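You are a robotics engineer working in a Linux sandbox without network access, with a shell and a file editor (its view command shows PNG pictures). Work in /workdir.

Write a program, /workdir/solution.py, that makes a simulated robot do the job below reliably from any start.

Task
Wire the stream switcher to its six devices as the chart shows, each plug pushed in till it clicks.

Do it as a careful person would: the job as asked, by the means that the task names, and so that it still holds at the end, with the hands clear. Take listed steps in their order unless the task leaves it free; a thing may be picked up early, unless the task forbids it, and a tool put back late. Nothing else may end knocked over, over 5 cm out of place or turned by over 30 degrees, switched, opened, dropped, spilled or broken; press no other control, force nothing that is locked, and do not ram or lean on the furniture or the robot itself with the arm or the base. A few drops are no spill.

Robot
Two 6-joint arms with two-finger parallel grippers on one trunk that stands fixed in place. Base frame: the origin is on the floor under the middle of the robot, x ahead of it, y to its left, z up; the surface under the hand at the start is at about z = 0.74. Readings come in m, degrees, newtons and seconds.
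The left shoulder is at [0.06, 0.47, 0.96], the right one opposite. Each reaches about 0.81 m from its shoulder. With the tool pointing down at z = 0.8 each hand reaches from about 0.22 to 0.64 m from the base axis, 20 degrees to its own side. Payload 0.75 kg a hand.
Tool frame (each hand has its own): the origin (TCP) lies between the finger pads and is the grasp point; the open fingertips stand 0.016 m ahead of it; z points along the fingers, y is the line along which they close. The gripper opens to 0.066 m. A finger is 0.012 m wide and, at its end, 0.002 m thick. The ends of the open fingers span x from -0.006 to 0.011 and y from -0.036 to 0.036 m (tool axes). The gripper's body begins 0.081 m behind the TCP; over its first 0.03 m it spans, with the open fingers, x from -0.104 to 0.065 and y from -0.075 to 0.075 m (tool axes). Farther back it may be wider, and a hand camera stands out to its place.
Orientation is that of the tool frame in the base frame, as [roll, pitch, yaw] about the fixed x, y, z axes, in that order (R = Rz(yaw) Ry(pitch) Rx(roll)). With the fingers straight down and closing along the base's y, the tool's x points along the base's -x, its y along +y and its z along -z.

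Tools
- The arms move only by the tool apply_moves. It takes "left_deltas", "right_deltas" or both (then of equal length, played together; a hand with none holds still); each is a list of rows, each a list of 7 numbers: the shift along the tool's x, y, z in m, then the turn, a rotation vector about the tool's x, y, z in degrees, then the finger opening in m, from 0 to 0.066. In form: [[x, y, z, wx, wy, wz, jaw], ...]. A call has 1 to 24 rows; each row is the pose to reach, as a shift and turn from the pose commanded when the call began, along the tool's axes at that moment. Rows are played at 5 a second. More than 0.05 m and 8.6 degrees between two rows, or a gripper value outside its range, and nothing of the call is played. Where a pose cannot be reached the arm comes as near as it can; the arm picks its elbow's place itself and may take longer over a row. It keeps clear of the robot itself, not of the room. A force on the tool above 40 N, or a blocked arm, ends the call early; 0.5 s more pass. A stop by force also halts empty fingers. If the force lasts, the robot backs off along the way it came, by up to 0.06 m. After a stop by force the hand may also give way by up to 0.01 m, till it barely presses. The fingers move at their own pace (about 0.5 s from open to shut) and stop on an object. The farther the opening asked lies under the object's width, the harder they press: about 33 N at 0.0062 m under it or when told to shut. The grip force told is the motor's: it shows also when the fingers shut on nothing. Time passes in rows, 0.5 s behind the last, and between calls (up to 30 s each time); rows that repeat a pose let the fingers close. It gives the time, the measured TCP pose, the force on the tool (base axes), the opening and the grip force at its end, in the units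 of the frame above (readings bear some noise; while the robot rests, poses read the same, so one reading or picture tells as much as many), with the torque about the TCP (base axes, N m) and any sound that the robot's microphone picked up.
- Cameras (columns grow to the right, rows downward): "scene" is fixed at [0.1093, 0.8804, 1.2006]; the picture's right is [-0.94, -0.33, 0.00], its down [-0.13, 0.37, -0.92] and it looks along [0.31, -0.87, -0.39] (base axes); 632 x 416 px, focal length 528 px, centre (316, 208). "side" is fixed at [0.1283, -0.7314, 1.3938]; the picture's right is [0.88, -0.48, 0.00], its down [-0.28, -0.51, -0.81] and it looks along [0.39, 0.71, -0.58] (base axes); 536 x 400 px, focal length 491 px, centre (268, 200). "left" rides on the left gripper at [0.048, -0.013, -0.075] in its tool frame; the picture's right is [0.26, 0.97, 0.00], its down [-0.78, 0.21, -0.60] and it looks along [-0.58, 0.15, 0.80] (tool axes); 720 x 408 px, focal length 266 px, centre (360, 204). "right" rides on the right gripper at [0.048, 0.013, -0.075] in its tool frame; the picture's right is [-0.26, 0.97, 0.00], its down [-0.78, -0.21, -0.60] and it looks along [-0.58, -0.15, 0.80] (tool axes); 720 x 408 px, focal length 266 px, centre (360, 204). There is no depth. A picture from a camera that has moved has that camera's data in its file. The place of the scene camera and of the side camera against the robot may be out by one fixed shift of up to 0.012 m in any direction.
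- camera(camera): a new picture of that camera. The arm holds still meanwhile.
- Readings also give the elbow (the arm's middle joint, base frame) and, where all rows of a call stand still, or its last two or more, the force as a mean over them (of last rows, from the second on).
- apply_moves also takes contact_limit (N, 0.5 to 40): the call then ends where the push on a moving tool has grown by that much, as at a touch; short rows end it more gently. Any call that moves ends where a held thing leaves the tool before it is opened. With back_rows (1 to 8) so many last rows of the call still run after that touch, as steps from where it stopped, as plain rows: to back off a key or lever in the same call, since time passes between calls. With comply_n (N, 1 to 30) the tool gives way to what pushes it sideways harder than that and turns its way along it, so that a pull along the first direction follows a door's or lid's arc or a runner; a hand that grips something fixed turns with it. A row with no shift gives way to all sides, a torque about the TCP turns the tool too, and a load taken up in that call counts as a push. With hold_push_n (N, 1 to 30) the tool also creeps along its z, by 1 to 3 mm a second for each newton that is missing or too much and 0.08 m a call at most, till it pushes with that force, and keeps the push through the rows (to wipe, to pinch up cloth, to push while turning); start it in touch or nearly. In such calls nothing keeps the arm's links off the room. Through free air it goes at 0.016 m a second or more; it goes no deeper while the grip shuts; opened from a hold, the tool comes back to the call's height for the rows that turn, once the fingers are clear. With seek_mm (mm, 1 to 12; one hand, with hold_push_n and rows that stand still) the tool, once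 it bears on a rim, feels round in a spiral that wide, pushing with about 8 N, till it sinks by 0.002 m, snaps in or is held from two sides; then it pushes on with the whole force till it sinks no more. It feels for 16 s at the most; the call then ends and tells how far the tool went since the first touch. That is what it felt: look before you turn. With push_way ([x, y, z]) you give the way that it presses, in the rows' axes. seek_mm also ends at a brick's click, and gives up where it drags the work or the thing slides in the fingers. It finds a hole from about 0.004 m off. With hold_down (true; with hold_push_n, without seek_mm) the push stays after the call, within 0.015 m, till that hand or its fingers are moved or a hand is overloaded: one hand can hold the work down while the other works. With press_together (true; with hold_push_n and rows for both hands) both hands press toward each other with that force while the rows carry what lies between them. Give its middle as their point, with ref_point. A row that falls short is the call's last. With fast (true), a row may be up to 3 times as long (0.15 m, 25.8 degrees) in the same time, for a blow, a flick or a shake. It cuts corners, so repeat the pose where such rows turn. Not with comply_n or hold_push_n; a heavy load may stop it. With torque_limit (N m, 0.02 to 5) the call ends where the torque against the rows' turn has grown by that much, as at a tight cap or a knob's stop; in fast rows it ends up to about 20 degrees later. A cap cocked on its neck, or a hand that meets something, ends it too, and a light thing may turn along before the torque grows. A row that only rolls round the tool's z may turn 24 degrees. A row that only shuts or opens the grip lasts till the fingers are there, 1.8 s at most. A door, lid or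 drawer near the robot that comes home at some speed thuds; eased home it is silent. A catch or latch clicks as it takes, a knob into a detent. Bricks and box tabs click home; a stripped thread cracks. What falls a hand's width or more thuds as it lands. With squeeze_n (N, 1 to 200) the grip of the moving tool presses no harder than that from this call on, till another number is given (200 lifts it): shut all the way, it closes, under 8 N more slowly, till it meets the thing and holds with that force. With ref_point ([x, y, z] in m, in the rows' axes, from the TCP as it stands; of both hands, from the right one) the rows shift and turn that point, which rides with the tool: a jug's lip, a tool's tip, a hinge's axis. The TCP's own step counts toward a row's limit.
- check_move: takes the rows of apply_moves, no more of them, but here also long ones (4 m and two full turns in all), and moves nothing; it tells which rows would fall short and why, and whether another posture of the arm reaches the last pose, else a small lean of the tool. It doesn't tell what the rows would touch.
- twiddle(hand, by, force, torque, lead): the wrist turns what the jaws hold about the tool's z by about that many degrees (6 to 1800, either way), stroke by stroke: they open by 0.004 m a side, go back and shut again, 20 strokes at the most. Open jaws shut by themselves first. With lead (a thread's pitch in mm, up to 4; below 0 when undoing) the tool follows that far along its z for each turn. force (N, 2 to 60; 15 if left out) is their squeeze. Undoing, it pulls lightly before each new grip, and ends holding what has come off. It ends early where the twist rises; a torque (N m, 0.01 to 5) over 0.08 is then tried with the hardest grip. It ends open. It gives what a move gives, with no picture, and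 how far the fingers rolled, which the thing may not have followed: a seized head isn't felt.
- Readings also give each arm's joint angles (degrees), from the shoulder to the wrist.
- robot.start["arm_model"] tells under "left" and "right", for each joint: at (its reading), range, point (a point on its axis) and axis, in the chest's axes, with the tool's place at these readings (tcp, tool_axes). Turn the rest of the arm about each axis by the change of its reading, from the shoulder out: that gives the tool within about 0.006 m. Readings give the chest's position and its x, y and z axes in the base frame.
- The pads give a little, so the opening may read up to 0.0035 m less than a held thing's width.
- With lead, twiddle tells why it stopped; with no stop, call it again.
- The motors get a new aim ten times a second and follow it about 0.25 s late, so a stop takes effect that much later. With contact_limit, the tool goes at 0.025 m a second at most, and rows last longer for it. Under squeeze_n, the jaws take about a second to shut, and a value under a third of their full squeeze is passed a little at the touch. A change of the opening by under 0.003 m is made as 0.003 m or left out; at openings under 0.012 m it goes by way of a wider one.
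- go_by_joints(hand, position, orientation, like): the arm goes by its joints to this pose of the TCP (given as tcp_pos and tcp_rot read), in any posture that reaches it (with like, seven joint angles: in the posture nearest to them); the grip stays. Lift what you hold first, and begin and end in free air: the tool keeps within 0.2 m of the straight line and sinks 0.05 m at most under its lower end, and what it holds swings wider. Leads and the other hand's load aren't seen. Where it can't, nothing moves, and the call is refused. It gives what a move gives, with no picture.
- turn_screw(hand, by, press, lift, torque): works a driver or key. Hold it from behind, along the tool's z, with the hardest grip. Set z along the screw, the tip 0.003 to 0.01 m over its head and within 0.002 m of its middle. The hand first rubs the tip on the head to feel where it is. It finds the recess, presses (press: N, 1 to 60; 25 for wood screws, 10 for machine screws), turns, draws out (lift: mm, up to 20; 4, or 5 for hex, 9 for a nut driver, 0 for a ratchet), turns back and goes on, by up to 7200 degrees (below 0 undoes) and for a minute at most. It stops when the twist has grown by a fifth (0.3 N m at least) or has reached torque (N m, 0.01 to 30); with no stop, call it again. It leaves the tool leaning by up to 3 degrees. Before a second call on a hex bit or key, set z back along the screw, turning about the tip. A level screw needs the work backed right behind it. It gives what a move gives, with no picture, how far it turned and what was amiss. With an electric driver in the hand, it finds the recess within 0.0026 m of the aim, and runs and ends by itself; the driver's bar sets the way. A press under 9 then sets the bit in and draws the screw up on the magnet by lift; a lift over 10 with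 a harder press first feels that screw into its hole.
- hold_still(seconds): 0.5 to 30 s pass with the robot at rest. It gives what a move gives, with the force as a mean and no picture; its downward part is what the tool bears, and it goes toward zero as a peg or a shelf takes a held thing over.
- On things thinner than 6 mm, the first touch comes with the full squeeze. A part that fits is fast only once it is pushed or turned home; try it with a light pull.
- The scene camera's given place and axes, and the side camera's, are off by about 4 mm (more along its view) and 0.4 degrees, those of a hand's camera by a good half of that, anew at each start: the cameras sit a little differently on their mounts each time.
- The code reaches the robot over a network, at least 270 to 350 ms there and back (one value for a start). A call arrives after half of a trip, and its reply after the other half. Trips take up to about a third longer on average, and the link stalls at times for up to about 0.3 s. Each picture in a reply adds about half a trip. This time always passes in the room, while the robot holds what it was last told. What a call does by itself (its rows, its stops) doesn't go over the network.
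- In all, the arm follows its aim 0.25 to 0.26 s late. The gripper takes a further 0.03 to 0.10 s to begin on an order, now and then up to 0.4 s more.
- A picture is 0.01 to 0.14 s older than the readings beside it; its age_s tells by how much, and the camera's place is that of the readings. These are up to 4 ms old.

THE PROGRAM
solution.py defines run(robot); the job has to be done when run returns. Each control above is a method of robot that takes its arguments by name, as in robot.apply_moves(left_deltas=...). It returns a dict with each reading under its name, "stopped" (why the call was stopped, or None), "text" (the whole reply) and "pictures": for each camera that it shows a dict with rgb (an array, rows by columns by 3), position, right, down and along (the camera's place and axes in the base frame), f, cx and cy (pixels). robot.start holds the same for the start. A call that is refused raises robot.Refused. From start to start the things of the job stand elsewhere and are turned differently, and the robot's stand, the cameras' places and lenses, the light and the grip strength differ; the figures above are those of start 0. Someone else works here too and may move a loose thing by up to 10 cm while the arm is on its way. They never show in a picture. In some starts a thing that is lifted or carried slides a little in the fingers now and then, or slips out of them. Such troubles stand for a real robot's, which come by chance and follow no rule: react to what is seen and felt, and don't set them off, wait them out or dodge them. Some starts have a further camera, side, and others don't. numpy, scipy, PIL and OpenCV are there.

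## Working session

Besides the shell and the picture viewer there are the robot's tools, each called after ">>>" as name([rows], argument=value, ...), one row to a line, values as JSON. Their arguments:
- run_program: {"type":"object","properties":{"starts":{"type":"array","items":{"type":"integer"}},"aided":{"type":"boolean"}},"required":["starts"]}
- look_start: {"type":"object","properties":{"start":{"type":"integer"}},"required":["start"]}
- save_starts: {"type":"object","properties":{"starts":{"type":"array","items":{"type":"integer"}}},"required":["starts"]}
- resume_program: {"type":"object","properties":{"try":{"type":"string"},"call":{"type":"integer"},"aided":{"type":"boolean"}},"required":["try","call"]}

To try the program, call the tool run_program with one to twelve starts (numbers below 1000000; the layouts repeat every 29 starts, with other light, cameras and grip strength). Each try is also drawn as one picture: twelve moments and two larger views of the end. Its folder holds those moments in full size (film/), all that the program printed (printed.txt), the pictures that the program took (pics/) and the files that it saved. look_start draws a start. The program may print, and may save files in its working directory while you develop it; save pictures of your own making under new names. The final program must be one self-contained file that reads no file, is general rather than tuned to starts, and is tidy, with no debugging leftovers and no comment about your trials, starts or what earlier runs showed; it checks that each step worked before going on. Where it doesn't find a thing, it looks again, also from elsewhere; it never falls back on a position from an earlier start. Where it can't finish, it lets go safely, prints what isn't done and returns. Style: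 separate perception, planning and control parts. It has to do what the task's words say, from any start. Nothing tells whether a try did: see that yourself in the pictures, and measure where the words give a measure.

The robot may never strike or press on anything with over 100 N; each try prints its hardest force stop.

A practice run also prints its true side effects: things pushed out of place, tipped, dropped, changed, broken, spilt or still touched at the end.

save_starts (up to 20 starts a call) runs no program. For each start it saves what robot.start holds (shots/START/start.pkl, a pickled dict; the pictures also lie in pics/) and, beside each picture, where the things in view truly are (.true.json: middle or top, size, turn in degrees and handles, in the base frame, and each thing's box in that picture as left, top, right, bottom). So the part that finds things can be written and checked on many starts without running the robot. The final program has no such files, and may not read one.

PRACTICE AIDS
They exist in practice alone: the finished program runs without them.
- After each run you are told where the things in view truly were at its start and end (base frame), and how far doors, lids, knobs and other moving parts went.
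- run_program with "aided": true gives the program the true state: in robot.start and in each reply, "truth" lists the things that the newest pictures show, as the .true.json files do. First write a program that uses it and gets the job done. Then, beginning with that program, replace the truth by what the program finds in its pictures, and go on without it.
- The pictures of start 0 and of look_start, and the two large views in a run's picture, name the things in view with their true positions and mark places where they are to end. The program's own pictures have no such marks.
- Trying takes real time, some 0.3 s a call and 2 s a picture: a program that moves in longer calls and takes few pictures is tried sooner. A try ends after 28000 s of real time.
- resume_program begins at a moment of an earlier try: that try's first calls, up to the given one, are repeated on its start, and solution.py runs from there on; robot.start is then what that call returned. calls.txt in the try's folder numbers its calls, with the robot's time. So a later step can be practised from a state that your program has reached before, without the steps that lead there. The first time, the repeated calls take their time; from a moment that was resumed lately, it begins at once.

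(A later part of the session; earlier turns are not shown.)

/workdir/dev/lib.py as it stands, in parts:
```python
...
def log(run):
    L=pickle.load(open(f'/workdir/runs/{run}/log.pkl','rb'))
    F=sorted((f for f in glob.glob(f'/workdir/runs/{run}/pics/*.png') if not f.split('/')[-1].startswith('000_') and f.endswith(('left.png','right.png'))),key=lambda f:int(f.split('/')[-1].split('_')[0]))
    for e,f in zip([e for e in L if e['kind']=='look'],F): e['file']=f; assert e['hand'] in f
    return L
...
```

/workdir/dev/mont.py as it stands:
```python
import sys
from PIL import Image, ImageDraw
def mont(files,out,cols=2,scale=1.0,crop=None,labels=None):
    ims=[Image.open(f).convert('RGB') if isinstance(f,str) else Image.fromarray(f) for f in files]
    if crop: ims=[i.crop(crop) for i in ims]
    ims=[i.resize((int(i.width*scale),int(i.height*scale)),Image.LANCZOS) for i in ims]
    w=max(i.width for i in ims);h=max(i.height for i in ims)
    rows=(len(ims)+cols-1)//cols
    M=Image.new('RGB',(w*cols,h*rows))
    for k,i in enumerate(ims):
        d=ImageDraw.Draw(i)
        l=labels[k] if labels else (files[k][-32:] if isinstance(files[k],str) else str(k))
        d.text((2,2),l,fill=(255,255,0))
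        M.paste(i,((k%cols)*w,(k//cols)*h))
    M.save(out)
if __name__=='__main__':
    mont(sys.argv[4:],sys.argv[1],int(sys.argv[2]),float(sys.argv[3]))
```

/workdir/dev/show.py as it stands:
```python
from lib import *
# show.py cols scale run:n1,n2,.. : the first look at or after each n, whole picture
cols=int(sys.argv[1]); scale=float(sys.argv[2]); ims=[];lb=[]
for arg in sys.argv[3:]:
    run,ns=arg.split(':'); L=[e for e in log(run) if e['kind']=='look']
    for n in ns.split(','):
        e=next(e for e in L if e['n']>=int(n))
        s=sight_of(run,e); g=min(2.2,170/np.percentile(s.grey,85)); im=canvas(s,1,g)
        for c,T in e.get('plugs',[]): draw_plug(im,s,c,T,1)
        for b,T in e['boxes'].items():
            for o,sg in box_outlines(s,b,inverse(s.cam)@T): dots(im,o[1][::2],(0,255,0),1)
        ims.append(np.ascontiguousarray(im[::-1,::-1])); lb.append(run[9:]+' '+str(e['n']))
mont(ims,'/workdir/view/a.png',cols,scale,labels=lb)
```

View /workdir/view/a.png

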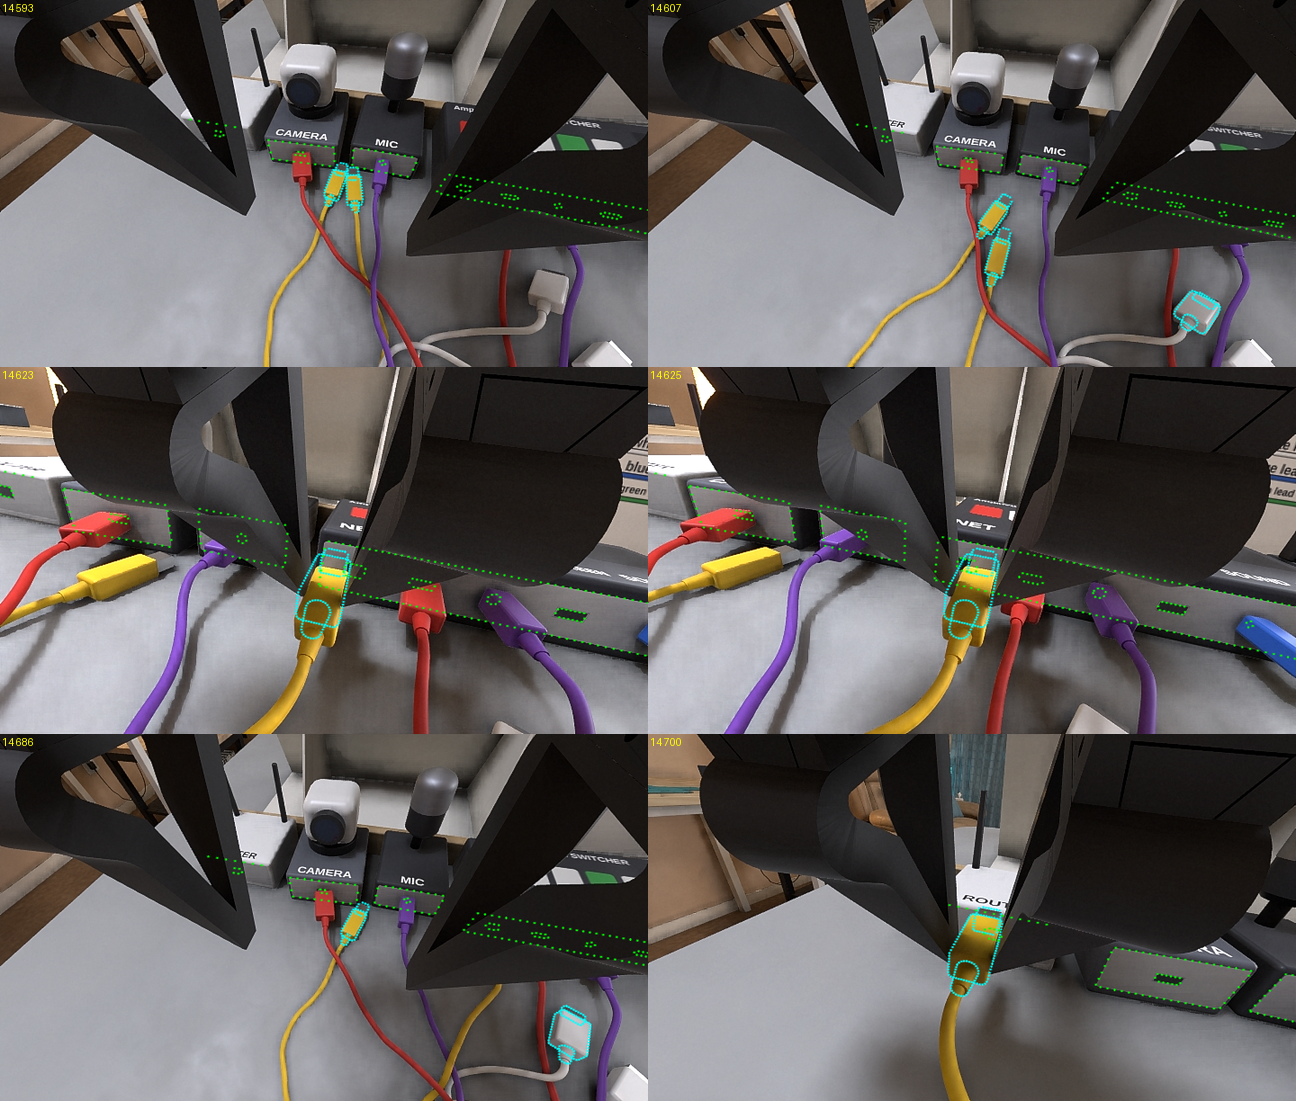

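```bash
cd /workdir && awk '/^== #221/{f=1} /^== #2[7-9]/{f=0} f' runs/017_start12/dbg.txt | grep -v 'push ff' | cut -c1-190 | head -70; awk '/^== #493/{f=1} /^== #5[3-9]/{f=0} f' runs/017_start11/dbg.txt | grep -v 'push ff' | cut -c1-190 | head -60; cd dev;  python3 show.py 2 0.9 017_start12:225,230,239,254 017_start11:497,521
```

```text
== #221 switcher w(430,119,75) z746 s0.94 l lean31 back18 gap7 pull0 
  #222 t344 rg [ 299.6 -328.8  975.3] F[5.7, 4.6, 1.2] w65.8  
  #223 t346 lg [373.1 107.9 901.8] F[-6.4, 7.2, -0.7] w65.8  
  #224 t349 la [419.7  81.3 812.7] F[-5.6, 9.6, 1.0] w33.8  
  look 225 {'swi': 1.0, 'rou': 1.0}  
    sight [429.4 119.  746.1][ 0.3 -0.4 74.6] s0.91 seen1.00 b-0.09 from [430.  119.3 746.3][-0.6 -1.3 74.7]
  #226 t352 la [420.3  91.3 773.9] F[1.7, -1.2, 2.7] w33.8  
  look 227 {'swi': 1.0}  
    sight [429.5 119.1 745.8][ 0.2  0.1 74.7] s0.90 seen1.00 b-0.08 from [429.4 119.  746.1][ 0.3 -0.4 74.6]
  #228 t353 la [422.9  99.7 758.1] F[8.9, -15.6, -2.5] w34.1  
  #229 t354 la [423.8 100.8 758.3] F[-9.5, 11.9, 2.8] w33.8  
  #230 t356 la [426.3  98.4 762. ] F[-2.2, 4.4, -2.3] w33.8  
  #231 t357 la [423.3  98.  759.1] F[7.4, -9.8, -2.4] w33.8  
  #232 t358 la [422.6  98.3 758.6] F[7.4, -10.0, -0.3] w18.8  
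  look 233 {'swi': 1.0}  
    grasped [-12.2  -0.2  22.1][ 179.8  -30.8 -179.7] s0.96 b0.05 sd0.4 from [-12.5  -1.1  22.4][-179.8  -30.8  179.7]
  #234 t361 la [420.9  99.2 779.7] F[9.8, -14.0, -4.7] w18.8  
  look 235 {'swi': 1.0}  held [-12.2  -0.2  22.1][ 179.8  -30.7 -179.6] s0.74 b0.00
  #236 t365 la [488.4  22.2 797.4] F[9.0, -13.9, -5.0] w18.9  
  look 237 {'swi': 0.99, 'cam': 0.98, 'mic': 0.99, 'mon': 0.98}  held [-12.4  -0.1  21.8][-180.   -30.2  180. ] s0.28 b1.00
  #238 t367 la [492.1  32.7 792.3] F[10.2, -11.8, -4.5] w18.9  
  look 239 {'swi': 0.99} [547.8  41.8   0.3] held [-12.4  -0.1  21.8][ 180.   -30.1 -180. ] s0.26 b0.98
  #240 t369 la [490.9   7.  794.8] F[-8.1, 12.2, 2.3] w18.9  
  look 241 {'swi': 1.0} [547.6  41.7   0.3] held [-12.4  -0.1  21.8][-180.   -30.2  179.9] s0.28 b0.94
!! #241 the plug or its socket cannot be made out
  #242 t371 la [457.6  19.2 805.4] F[9.0, -11.7, -4.3] w18.9  
  #243 t373 la [458.7  16.2 771.7] F[-6.0, 9.9, 3.9] w18.9  
  #244 t374 la [458.7  17.4 762.8] F[0.2, 0.3, 5.4] w18.9  
  #245 t375 la [458.2  17.9 762.6] F[-1.8, 6.2, 6.8] w18.9  
  #246 t377 la [456.   20.2 757.7] F[3.5, -4.1, 4.8] w30.8  
  #247 t378 la [433.6  25.3 774.7] F[5.2, -6.8, -4.8] w30.9  
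  #248 t380 la [435.5  23.9 886.6] F[0.1, -0.3, -4.1] w65.9  
  map y(456,300,-11) y(425,240,-21) r(495,-19,17) r(471,-89,46) p(450,436,-9) p(401,384,-16) w(479,19,0) b(491,-320,-32) b(456,-381,-31) | white pyrb
  #249 t382 lg [408.   20.4 899.2] F[-11.2, 12.6, -2.1] w65.9  
  look 250 {'swi': 1.0}  
  map y(425,239,-19)* y(456,299,-10)* r(494,-19,21)* r(471,-89,46)* p(450,436,-9) p(401,384,-16) w(472,46,46)* b(491,-320,-32) b(456,-381,-31) | white pyrb
== #250 spot w(472,46,46) z744 s0.84 r lean25 back18 gap7 pull0 w(449,31,0)
  #251 t386 lg [299.4 329.2 974.7] F[4.7, -4.9, 0.7] w65.9  
  #252 t390 rg [404.9  -1.5 898.3] F[-9.7, -14.0, -0.7] w65.8  
  #253 t392 ra [444.1  16.  803.5] F[7.8, 11.1, -2.6] w33.8  
  look 254 {'swi': 0.99, 'mon': 0.29}  
    sight [470.   45.1 745.9][-0.   0.1 46.6] s0.97 seen1.00 b-0.01 from [472.4  45.6 744.1][-1.4  0.1 46.1]
  #255 t394 ra [453.1  25.2 779.5] F[-7.8, -12.1, 3.5] w33.8  
  look 256 {'swi': 0.96}  
    sight [469.9  45.  746. ][ 0.4  0.7 46.5] s0.98 seen1.00 b0.12 from [470.   45.1 745.9][-0.   0.1 46.6]
  #257 t396 ra [451.4  29.7 776.8] F[-8.1, -12.3, 2.8] w33.8  
  #258 t397 ra [450.4  27.8 774.7] F[2.2, 3.4, 1.1] w33.8  
  #259 t398 ra [452.5  25.7 774.7] F[-9.2, -10.3, 2.6] w33.8  
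  #260 t400 ra [457.6  32.8 761.8] F[-9.5, -13.0, 2.7] w33.8  
  #261 t401 ra [459.3  30.1 760.3] F[7.7, 11.6, -3.8] w33.8  
  #262 t402 ra [456.5  30.2 758.8] F[8.0, 10.6, -4.6] w33.8  
  #263 t403 ra [458.7  33.2 764.2] F[-2.2, -4.4, -2.4] w33.8  
!! #263 something is in the fingers' way
  #264 t405 ra [446.1  22.4 802.5] F[10.2, 12.3, -2.5] w33.8  
  #265 t406 ra [445.1  24.4 884.1] F[0.1, -1.0, -3.9] w65.8  
  map y(425,239,-19) y(456,299,-10) r(494,-19,21) r(471,-89,46) p(450,436,-9) p(401,384,-16) w(472,46,46) b(491,-320,-32) b(456,-381,-31) | white pyrb
  #266 t409 rg [ 300.8 -328.7  975.2] F[5.9, 4.9, 2.0] w65.8  
  #267 t411 lg [409.4  37.5 899.6] F[-9.6, 12.8, -0.8] w65.9  
  look 268 {'swi': 0.98}  
  map y(425,239,-18)* y(456,299,-9)* r(471,-90,45)* r(494,-19,21) p(450,436,-9) p(401,384,-16) w(473,45,46)* b(491,-320,-32) b(456,-381,-31) | white pyrb
  #269 t414 lg [419.1  18.2 899. ] F[-10.4, 13.6, -2.0] w65.9  
  look 270 {'swi': 1.0}  
  map y(425,238,-20)* y(456,298,-10)* r(471,-90,46)* r(493,-20,22)* p(450,436,-9) p(401,384,-16) w(471,45,46)* b(491,-320,-32) b(456,-381,-31) | white pyrb
== #493 switcher r(463,25,-80) z747 s0.96 l lean31 back18 gap7 pull0 
  #494 t716 la [456.2  69.1 812. ] F[2.4, -2.9, 2.4] w33.7  
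  look 495 {'swi': 1.0, 'mon': 1.0, 'spe': 1.0, 'pow': 0.75}  
    sight [463.1  25.3 745.9][  3.5  11.5 -74.9] s1.00 seen1.00 b0.28 from [463.   24.9 747. ][  0.3  -1.  -80.2]
  #496 t719 la [456.1  55.  782.5] F[-6.6, 5.7, 3.6] w33.7  
  look 497 {'swi': 1.0, 'mon': 1.0, 'spe': 1.0, 'pow': 0.81}  
    sight [462.8  25.6 746.8][  4.1  10.5 -74.9] s0.96 seen1.00 b0.23 from [463.1  25.3 745.9][  3.5  11.5 -74.9]
  #498 t722 la [458.8  44.7 764.1] F[-6.4, 6.3, 4.6] w33.7  
  #499 t723 la [459.   43.  763.8] F[-7.2, 6.1, 2.9] w19.0  
  look 500 {'swi': 1.0, 'mon': 1.0, 'spe': 1.0, 'pow': 0.78}  
    grasped [-5.6 -0.1 24.3][-179.2  -40.9  179.6] s1.00 b-0.02 sd0.3 from [-5.9 -1.2 23.9][-175.9  -42.2 -179.2]
  #501 t727 la [458.9  43.4 787.3] F[7.6, -6.3, -5.1] w19.0  
  look 502 {'swi': 1.0, 'spe': 1.0, 'pow': 0.81}  held [-5.6 -0.  24.3][-179.4  -41.   179.7] s1.00 b-0.13
  #503 t730 la [475.1  97.8 802.5] F[7.3, -4.5, -5.7] w18.7  ["left hand out of reach, approached as far as the arm can: row 7 (row 7: the arm can't take that pose from this posture; short b
!! #503 out of reach
  #504 t731 la [474.   93.7 800.8] F[0.6, 0.7, 2.9] w18.7  ["left hand out of reach, approached as far as the arm can: row 2 (row 2: the arm can't take that pose from this posture; short by 
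  #505 t732 la [472.9  94.9 794.5] F[-3.8, 2.8, 4.2] w18.7  ["left hand out of reach, approached as far as the arm can: row 1 (row 1: the arm can't take that pose from this posture; short by
!! #505 out of reach
  #506 t734 la [473.2  94.7 794.7] F[-3.4, 2.0, 3.9] w30.9  
  #507 t735 la [453.6 112.1 814.1] F[5.6, -5.0, -6.0] w30.9  
  #508 t737 la [453.  117.2 885.4] F[0.7, 1.0, -3.4] w66.0  
  map r(490,84,-42) b(393,-271,-24) b(424,-206,-32) g(525,-160,-6) g(496,-51,3) | red bg
  #509 t739 lg [425.2 100.4 899.8] F[-8.0, 9.9, -0.6] w66.0  
  look 510 {'swi': 1.0}  
  map r(488,82,-60)* b(393,-271,-24) b(424,-206,-32) g(497,-50,4)* g(525,-160,-6)* | red bg
== #510 switcher r(488,82,-60) z749 s0.98 l lean25 back18 gap4 pull18 
  #511 t744 la [470.8 115.  818.8] F[1.4, -1.4, 1.7] w33.7  
  look 512 {'swi': 0.98, 'mon': 1.0}  
    sight [488.2  70.9 749.3][  1.6  -4.  -61.3] s0.94 seen1.00 b2.55 from [488.4  81.5 749.9][ -0.4  -2.6 -60.2]
  #513 t746 la [475.3  93.9 781.8] F[-6.9, 5.9, 3.1] w27.9  
  look 514 {'swi': 0.99, 'mon': 1.0}  
    sight [488.2  72.3 753.7][  3.4  -6.3 -61.1] s0.96 seen1.00 b3.79 from [488.2  70.9 749.3][  1.6  -4.  -61.3]
  #515 t748 la [478.7  87.9 766.4] F[-6.4, 5.0, 4.0] w27.9  
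  #516 t749 la [479.2  87.1 766.4] F[-8.0, 6.7, 3.5] w18.7  
  look 517 {'swi': 0.99, 'mon': 1.0}  
    grasped [-5.6  0.4  6.9][-174.4  -20.   178.2] s0.98 b0.93 sd0.3 from [-9.8  0.6 18.5][-176.7  -19.1  179.8]
  #518 t752 la [470.6 102.6 788.6] F[2.7, -1.9, -4.6] w18.7  
  look 519 {'swi': 0.99, 'mon': 1.0}  held [-5.5  0.4  6.9][-174.4  -20.2  178.3] s0.96 b1.07
  #520 t755 la [508.  163.5 790.1] F[2.4, -0.7, -3.3] w18.7  
  look 521 {'swi': 1.0, 'cam': 1.0, 'mic': 1.0}  held [-5.5  0.1  6.9][-174.6  -20.   178.8] s0.96 b1.56
  #522 t757 la [508.4 176.4 784.6] F[8.7, -6.4, -5.6] w19.0  
  look 523 {'swi': 1.0} [550.2 100.4   0.3] held [-5.5  0.1  6.9][-174.5  -20.1  178.7] s0.98 b1.69
!! #523 the plug cannot be pushed home with this grip
  #524 t759 la [474.5 164.6 798.4] F[7.2, -6.4, -4.6] w19.0  
  #525 t761 la [472.4 163.8 762. ] F[-3.7, 4.1, 2.4] w19.0  
  #526 t762 la [475.9 161.2 758.3] F[-9.5, 6.5, 11.1] w19.0  
  #527 t763 la [477.2 160.3 758.1] F[-2.8, 0.1, 15.4] w19.0  
  #528 t765 la [477.2 156.1 758.8] F[-4.3, 1.0, 13.9] w30.6  
  #529 t766 la [458.3 174.7 772.2] F[6.9, -5.7, -5.8] w30.9  
  #530 t768 la [449.6 177.1 886.4] F[0.1, -0.2, -4.8] w66.0  
  map r(481,164,0) b(393,-271,-24) b(424,-206,-32) g(497,-50,4) g(525,-160,-6) | red bg
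  #531 t770 lg [410.6 168.2 901.7] F[-8.2, 6.3, -0.6] w66.0  
  look 532 {'swi': 1.0, 'mic': 1.0}  
  map r(468,164,-39)* b(393,-271,-24) b(424,-206,-32) g(496,-50,3)* g(525,-160,-6) | red bg
```

View /workdir/view/a.png

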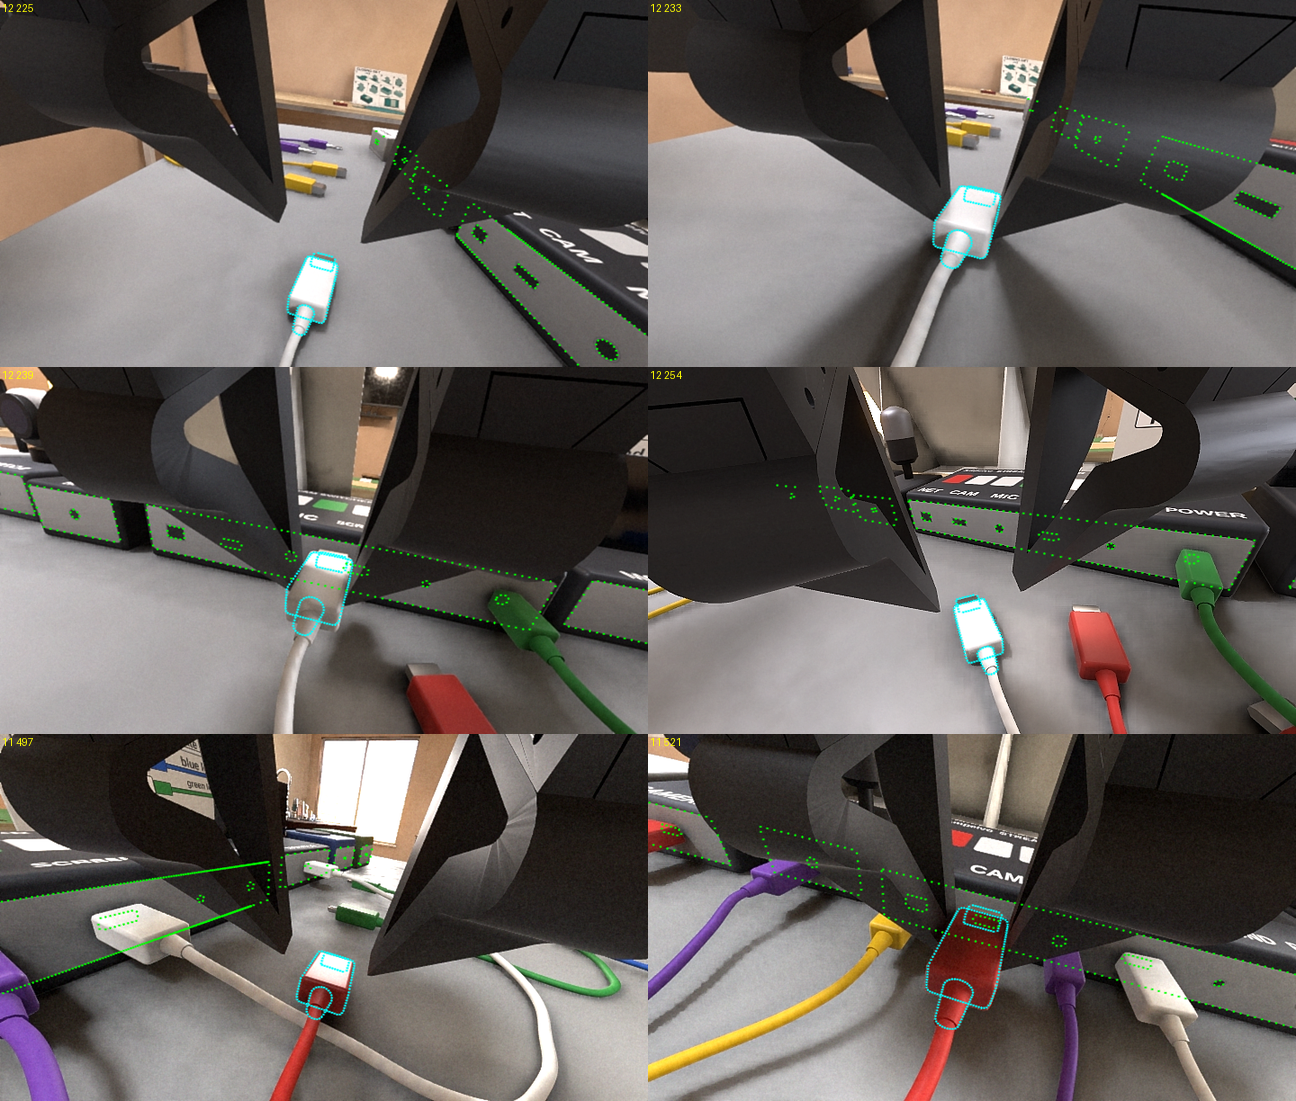

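```bash
cd /workdir/dev && cat lib.py | head -50; cat > t30.py <<'E'
from lib import *
L=log('017_start11')
for e in L:
    if e['kind']=='call' and e['n'] in (501,503,504,505):
        print(e['n'], e['reply']['left_joint angles'], [l for l in e['reply']['text'].split('\n') if 'reach' in l or 'allow' in l])
E
python3 t30.py | cut -c1-900
```

```text
import glob, pickle, sys, time, json
sys.path.insert(0,'/workdir/dev')
_src=''.join(open(f).read() for f in sorted(glob.glob('/workdir/src/p*.py')))
open('/tmp/_lib.py','w').write(_src)
exec(compile(_src,'/tmp/_lib.py','exec'))
from util import start, runpics, gain
from mont import mont
np.set_printoptions(precision=4,suppress=True,linewidth=200)
def new_survey(st):
    chains={h:Chain(st,h) for h in HANDS}
    mounts={h:inverse(read_pose(st,h))@Sight(h,st['pictures'][h],None,0).read_pose for h in HANDS}
    return Survey(chains,mounts)
def old_sights(run):
    return [Sight(p['hand'],p,np.radians(p['q'])[[0,1,3,4,5,6]],p['jaw']) for p in runpics(run) if p['hand'] in HANDS]
def canvas(s,k=2,g=1.3):
    return cv2.resize(gain(s.rgb,g),None,fx=k,fy=k,interpolation=cv2.INTER_CUBIC)
def dots(im,px,c,k=2):
    for p in px:
        if abs(p).max()<3000: cv2.circle(im,tuple(int(v) for v in np.round((p*k-0.5)*16)),10,c,-1,cv2.LINE_AA,4)
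def draw_boxes(im,S,s,k=2):
    w=inverse(S.camera(s))
    for b in S.known:
        for o,sg in box_outlines(s,b,w@S.box(b)): dots(im,o[1],(0,255,0),k)
def surveyed(run):
    """survey on an old run; returns survey and sights with .cam"""
    st=start(int(run.split('start')[1])); S=new_survey(st); P=old_sights(run)
    if len(P)>40:
        order=[21,45,4,5,3,2,1,0]+list(range(6,12))+[28,29,27,26,25,24]+list(range(30,36))
    else: order=range(len(P))
    for h in HANDS:
        s=Sight(h,st['pictures'][h],np.radians(st[h+'_joint angles'])[[0,1,3,4,5,6]],st[h+'_gripper_width'])
        if len(P)<=40: S.begin(s); print('fingers',S.fit_fingers(s))
    out=[]
    for rep in range(2):
      for i in order:
        s=P[i]; S.begin(s)
        if i in(21,45) and len(P)>40:
            if not rep: S.fit_fingers(s)
            S.begin(s); sh={}
        elif s.hand not in S.locked:
            if not S.lock(s): continue
            sh={}
        else: sh=S.update(s)
        if S.known: S.discover(s,[b for b in BOXES if b not in S.known])
        s.cam=S.camera(s); s.tool=S.tool_in(s); s.sh=sh; s.mount=S.mount(s.hand)
        if rep: out.append(s)
    return S,out
def load_sv(run):
    L=pickle.load(open(f'/tmp/sv_{run}.pkl','rb')); out=[]
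    for d in L[:-1]:
501 [41.5, 43.7, 0.0, 82.4, 34.3, 29.5, -54.5] ["left joints allow a turn about the tool's z of: [120.0, -230.0]"]
503 [41.4, 34.6, 0.0, 101.4, 23.9, 2.9, -18.9] ["left hand out of reach, approached as far as the arm can: row 7 (row 7: the arm can't take that pose from this posture; short by 0.003 m and 2.0 degrees)", "left joints allow a turn about the tool's z of: [190.0, -200.0]"]
504 [42.1, 35.0, 0.0, 101.7, 20.4, 1.0, -16.1] ["left hand out of reach, approached as far as the arm can: row 2 (row 2: the arm can't take that pose from this posture; short by 0.011 m and 1.0 degrees)", "left joints allow a turn about the tool's z of: [190.0, -320.0]"]
505 [42.1, 35.7, 0.0, 101.7, 21.3, 0.7, -16.8] ["left hand out of reach, approached as far as the arm can: row 1 (row 1: the arm can't take that pose from this posture; short by 0.003 m and 0.0 degrees)", "left joints allow a turn about the tool's z of: [350.0, -340.0]"]
```

```bash
cd /workdir && grep -n -A1 -E 'look (72[1-7]|69[1-5]) ' runs/017_start19/dbg.txt | cut -c1-150; cat src/p4*.py; cd dev;  python3 show.py 2 0.9 017_start19:693,723,727 017_start14:739,741,743
```

```text
1017:  look 693 {'swi': 1.0, 'mon': 1.0, 'spe': 1.0, 'pow': 0.85}  
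1018-??  #693 mon w none 
--
1020:  look 695 {'swi': 1.0, 'mon': 1.0}  
1021-??  #695 mon w [-0.6  0.7 -0.2][ 0.5  0.3 -5.8] s0.98 seen1.00 
--
1057:  look 723 {'rou': 1.0, 'cam': 1.0, 'mic': 1.0}  
1058-??  #723 rou y none 
--
1060:  look 725 {'rou': 1.0, 'mic': 1.0}  
1061-??  #725 rou y none 
--
1063:  look 727 {'rou': 1.0, 'cam': 1.0, 'mic': 0.98}  
1064-??  #727 rou y none 


# ---------------------------------------------------------------- perception: arms and boxes

class Survey:
    """Running estimate of how each arm's readings err and of where the boxes stand.

    For each arm: an offset for every joint, the camera's misplacement on the hand, and a small
    rest that holds only near the present pose. For each box: x, y and heading.
    """

    ARM_SPREAD = np.r_[[1.2 * DEG] * 3, [3 * DEG] * 3, [2.5 * MM] * 3, [0.3 * DEG] * 3,
                       [0.6 * MM] * 3, [0.2 * DEG] * 3]
    UNKNOWN = np.array([0.1, 0.1, 6 * DEG])

    def __init__(self, chains, mounts):
        self.chains, self.mounts = chains, mounts
        self.index = {hand: np.arange(18) + 18 * k for k, hand in enumerate(HANDS)}
        self.index.update({box: np.arange(3) + 36 + 3 * k for k, box in enumerate(BOXES)})
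        spread = np.r_[self.ARM_SPREAD, self.ARM_SPREAD, np.tile(self.UNKNOWN, len(BOXES)), 2 * MM]
        self.estimate = Estimate(np.zeros(len(spread)), np.diag(spread ** 2))
        self.known, self.locked, self.filled = [], set(), set()
        self.last_joints = {}

    def part(self, name, state=None):
        return (self.estimate.value if state is None else state)[self.index[name]]

    def correction(self, hand, joints, state=None):
        """The frames before and behind a read tool pose that make it the true one."""
        state = self.estimate.value if state is None else state
        errors, chain = self.part(hand, state), self.chains[hand]
        before = chain.forward(joints + errors[:6]) @ inverse(chain.forward(joints))
        before[2, 3] += state[-1]
        return before, twist(errors[12:])

    def tool(self, hand, joints, read_pose, state=None):
        before, behind = self.correction(hand, joints, state)
        return before @ read_pose @ behind

    def joints_for(self, hand, goal, near):
        """The joint readings at which the tool truly is at a goal, and by how much they miss it."""
        errors = self.part(hand)
        goal = frame((0, 0, -self.estimate.value[-1])) @ goal @ inverse(twist(errors[12:]))
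        joints, miss = self.chains[hand].solve(goal, near + errors[:6])
        return joints - errors[:6], miss

    def mount(self, hand, state=None):
        return twist(self.part(hand, state)[6:12]) @ self.mounts[hand]

    def tool_in(self, sight, state=None):
        return self.tool(sight.hand, sight.joints, sight.read_pose @ inverse(self.mounts[sight.hand]), state)

    def camera(self, sight, state=None):
        return self.tool_in(sight, state) @ self.mount(sight.hand, state)

    def box(self, box, state=None):
        x, y, heading = self.part(box, state)
        return level((x, y, SOCKET_HEIGHT), heading)

    def socket(self, box, colour):
        return self.box(box) @ frame((0, socket_offsets(box)[colour] * MM, 0))

    def fronts(self, ys):
        """How far ahead the row of boxes begins, at some sideways places."""
        fronts = np.full(np.shape(ys), self.part("switcher")[0] + 0.03)
        for box in self.known:
            x, y, heading = self.part(box)
            beside = abs(ys - y) < PLATE_WIDTH[box] * MM / 2 + 0.012
            fronts = np.where(beside, np.minimum(fronts, x - (ys - y) * heading), fronts)
        return fronts

    def loosened(self, box, spread, pose=None):
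        """The estimate with more doubt about a box, which may also be given a new pose."""
        value, doubt = self.estimate.value.copy(), self.estimate.spread.copy()
        doubt[self.index[box], self.index[box]] += np.square(spread)
        if pose is not None:
            value[self.index[box]] = pose
        return Estimate(value, doubt)

    def filled_mask(self, sight):
        """Mask of the plugs that are in their sockets."""
        pieces = [place(self.socket(box, colour), piece) for box, colour in self.filled
                  for piece in plug_pieces(colour)[:2]]
        return sight.cover(pieces, inverse(self.camera(sight)), 4)

    def begin(self, sight):
        """Mask the fingers in a new picture and let the arm's local error fade with its travel."""
        travel = abs(sight.joints - self.last_joints.get(sight.hand, sight.joints)).max()
        self.last_joints[sight.hand] = sight.joints
        keep, local = np.exp(-0.15 - travel / (25 * DEG)), self.index[sight.hand][12:]
        value, spread = self.estimate
        value[local] *= keep
        spread[local] *= keep
        spread[:, local] *= keep
        spread[local, local] += (1 - keep ** 2) * self.ARM_SPREAD[12:] ** 2
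        sight.hidden = sight.cover(finger_pieces(sight.jaw), inverse(self.mount(sight.hand)), 3)

    def fit_fingers(self, sight):
        """Find where the camera sits on its hand from the outline of the open, empty fingers."""
        pieces = finger_pieces(sight.jaw)

        def edges_of(poses, reach):
            hidden = sight.cover(pieces[2:], poses[0], 8)
            outlines = [sight.outline(piece, poses[0], 5) for piece in pieces[:2]]
            return [join([sight.edges(sight.grey, [part[outline[0][:, 2] > -0.015] for part in outline],
                                      hidden, reach, -1) for outline in outlines])]

        estimate, [(good, expected)] = fit_edges(
            sight, self.estimate, lambda state: [inverse(self.mount(sight.hand, state))], edges_of,
            (16, 10, 6, 3, 2), free=self.index[sight.hand][6:12])
        if good > 0.7 * expected:
            self.estimate = estimate
        return good > 0.7 * expected

    def spots(self, sight):
        """Possible sockets as rows of x, y, area and pixel."""
        spots, camera = sight.dark_spots(), self.camera(sight)
        rays = sight.rays(spots[:, :2]) @ camera[:3, :3].T
        spots, rays = spots[rays[:, 2] < -0.15], rays[rays[:, 2] < -0.15]
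        depth = (SOCKET_HEIGHT - camera[2, 3]) / rays[:, 2]
        area = spots[:, 2] * (depth / sight.focal) ** 2 / abs(rays[:, 0])
        return np.c_[camera[:2, 3] + depth[:, None] * rays[:, :2], area, spots[:, :2]]

    def fit_boxes(self, sight, boxes, prior, reaches, edges_of=None, start=None):
        def poses_of(state):
            world = inverse(self.camera(sight, state))
            return [world @ self.box(box, state) for box in boxes]

        def plate_edges(poses, reach):
            return [box_edges(sight, box, pose, reach) for box, pose in zip(boxes, poses)]

        free = np.r_[np.concatenate([self.index[name] for name in [sight.hand, *boxes]]), -1]
        return fit_edges(sight, prior, poses_of, edges_of or plate_edges, reaches, start, free)

    def lock(self, sight):
        """First fix of an arm, on the switcher's row of sockets."""
        spots = self.spots(sight)
        for pose, pairs in switcher_guesses(spots)[:4]:
            prior = self.estimate if self.known else self.loosened("switcher", np.zeros(3), pose)
            points = np.repeat([(0, socket_offsets("switcher")[colour] * MM, 0) for colour in pairs], 2, 0)
            pixels = np.repeat(spots[list(pairs.values()), 3:], 2, 0)
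            marks = Edges(points, pixels, np.tile(np.eye(2), (len(pairs), 1)), len(points))
            rough, _ = self.fit_boxes(sight, ["switcher"], prior, (200, 30, 8), lambda poses, reach: [marks])
            fine, [(good, expected)] = self.fit_boxes(sight, ["switcher"], prior, (6, 4, 2.5, 2), start=rough.value)
            if good > 70 and good > 0.75 * expected:
                self.estimate, self.known = fine, self.known or ["switcher"]
                self.locked.add(sight.hand)
                return True
        return False

    def tally(self, sight, box, state=None):
        """Edge points found and expected on a box's sockets, on its plate's long edges and on its two ends."""
        pose = inverse(self.camera(sight, state)) @ self.box(box, state)
        (plate, sign), *sockets = box_outlines(sight, box, pose)
        ends = np.trunc(1.001 * plate[0][:, 1] / (PLATE_WIDTH[box] * MM / 2))
        found = [join([sight.edges(sight.grey, outline, sight.hidden, 2, -1) for outline, _ in sockets])]
        found += [sight.edges(sight.grey, [part[ends == end] for part in plate], sight.hidden, 2, sign)
                  for end in (0, 1, -1)]
        return np.array([(sight.agreement(edges, pose), edges.expected) for edges in found]).T

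    def share(self, sight, box, state=None):
        """How well a box fits a picture, from 0 to 1; its many long edges do not outweigh the rest."""
        good, expected = self.tally(sight, box, state)
        weights = np.minimum(expected, (20, 25, 7, 7))
        return weights @ (good / np.maximum(expected, 1)) / max(weights.sum(), 7)

    def update(self, sight):
        """Refine everything from the known boxes in a picture; returns how well each one fits."""
        counts = {box: self.tally(sight, box)[1].sum() for box in self.known}
        boxes = [box for box in self.known if counts[box] >= 8]
        shares = {}
        while boxes:
            estimate, _ = self.fit_boxes(sight, boxes, self.estimate, (6, 3, 2))
            shares.update({box: self.share(sight, box, estimate.value) for box in boxes})
            worst = min(boxes, key=shares.get)
            if shares[worst] > 0.8:
                self.estimate = estimate
                break
            boxes.remove(worst)
        for box in shares:
            if shares[box] < 0.88 and counts[box] >= 20:
                shares[box] = self.refind(sight, box, max(0.9, shares[box] + 0.1)) or shares[box]
        return shares

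    def follow(self, sight, box, moves, spread, least=0.55):
        """Find a box that may have made one of some moves (x, y, heading); returns how well it fits, or 0."""
        best = least, None
        for move in moves:
            prior = self.loosened(box, spread, self.part(box) + move)
            estimate, [(good, _)] = self.fit_boxes(sight, [box], prior, (7, 4, 2.5, 2))
            share = self.share(sight, box, estimate.value) * (good >= 7)
            if share > best[0] + 0.05 * (best[1] is not None):
                best = share, estimate
            if share > 0.95:
                break
        if best[1] is None:
            return 0
        self.estimate = best[1]
        return best[0]

    def refind(self, sight, box, least):
        """Look for a box round its last place, and wherever a dark spot could be one of its open sockets."""
        moves = [(x * MM, y * MM, 0) for x, y in product((0, 9, -9, 18), (0, 5, -5, 11, -11))]
        spots, here = self.spots(sight), self.part(box)
        for colour, offset in socket_offsets(box).items():
            for (x, y, area, *_), heading in product(spots, (here[2], 0, 10 * DEG, -10 * DEG)):
                move = np.r_[place(level((x, y, 0), heading), (0, -offset * MM, 0))[:2], heading] - here
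                if ((box, colour) not in self.filled and abs(np.log(area / socket_area(colour))) < 0.6
                        and abs(move[0]) < 0.09 and abs(move[1]) < 0.035):
                    moves.append(move)
        return self.follow(sight, box, moves, (3 * MM, 3 * MM, 4 * DEG), least)

    def discover(self, sight, boxes):
        """Look for devices by their socket and plate, anywhere along the switcher's row."""
        spots = self.spots(sight)
        for box in boxes:
            colour, = socket_offsets(box)
            row = self.part("switcher")
            taken = [(self.box(other)[1, 3], PLATE_WIDTH[other] * MM / 2) for other in self.known]
            best = 0.8, None
            for x, y, area, *_ in spots:
                if abs(x - row[0]) > 0.13 or abs(np.log(area / socket_area(colour))) > 0.6:
                    continue
                if any(abs(y - middle) < half for middle, half in taken):
                    continue
                estimate, _ = self.fit_boxes(sight, [box], self.loosened(box, self.UNKNOWN, (x, y, 0)), (5, 3, 2))
                good, expected = self.tally(sight, box, estimate.value)[:, :2 if box == "router" else 4]
                best = max(best, ((good / np.maximum(expected, 3)).min(), estimate), key=lambda entry: entry[0])
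            if best[1] is not None:
                self.estimate = best[1]
                self.known.append(box)


def box_outlines(sight, box, pose):
    """Outlines of a box's plate and sockets, each with the sign of its edge."""
    if box == "router":
        rim = sight.outline(section((PLATE_WIDTH[box], ROUTER_FRONT)), pose, 5)
        top = (rim[0][:, 2] > 0) & (abs(rim[0][:, 1]) < 0.45 * PLATE_WIDTH[box] * MM)
        outlines = [([part[top] for part in rim], -1)]
    else:
        outlines = [(sight.outline(section((PLATE_WIDTH[box], PLATE_HEIGHT)), pose, 4), 1)]
    for colour, offset in socket_offsets(box).items():
        outlines.append((sight.outline(section(CHART[colour].socket, -0.3, offset), pose, 2.5), -1))
    return outlines


def box_edges(sight, box, pose, reach):
    return join([sight.edges(sight.grey, outline, sight.hidden, reach, sign)
                 for outline, sign in box_outlines(sight, box, pose)])


def switcher_guesses(spots):
    """Ways in which dark spots could be the switcher's sockets, best first: (pose, spot of each lead)."""
    colours = sorted(CHART, key=lambda colour: CHART[colour].port)
    areas = np.array([socket_area(colour) for colour in colours])
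    pitch, guesses = PORT_PITCH * MM, {}
    for first, second, gap in product(spots, spots, range(2, 6)):
        step = (second[:2] - first[:2]) / gap
        if not (0.7 * pitch < -step[1] < 1.5 * pitch and abs(step[0]) < 0.3 * abs(step[1])):
            continue
        for port in range(6 - gap):
            places = first[:2] + np.outer(np.arange(6) - port, step)
            sizes = np.log(spots[:, 2] / (areas[:, None] * (step @ step) / pitch ** 2))
            match = np.exp(-0.5 * ((length(places[:, None] - spots[:, :2]) / 0.005) ** 2 + (sizes / 0.6) ** 2))
            pairs = {colour: row.argmax() for colour, row in zip(colours, match) if row.max() > 0.2}
            if len(pairs) >= 4:
                pose = np.r_[places.mean(0), np.arctan2(step[0], -step[1])]
                guesses[tuple(pairs.items())] = match.max(1).sum(), pose, pairs
    return [guess[1:] for guess in sorted(guesses.values(), key=lambda guess: -guess[0])]
```

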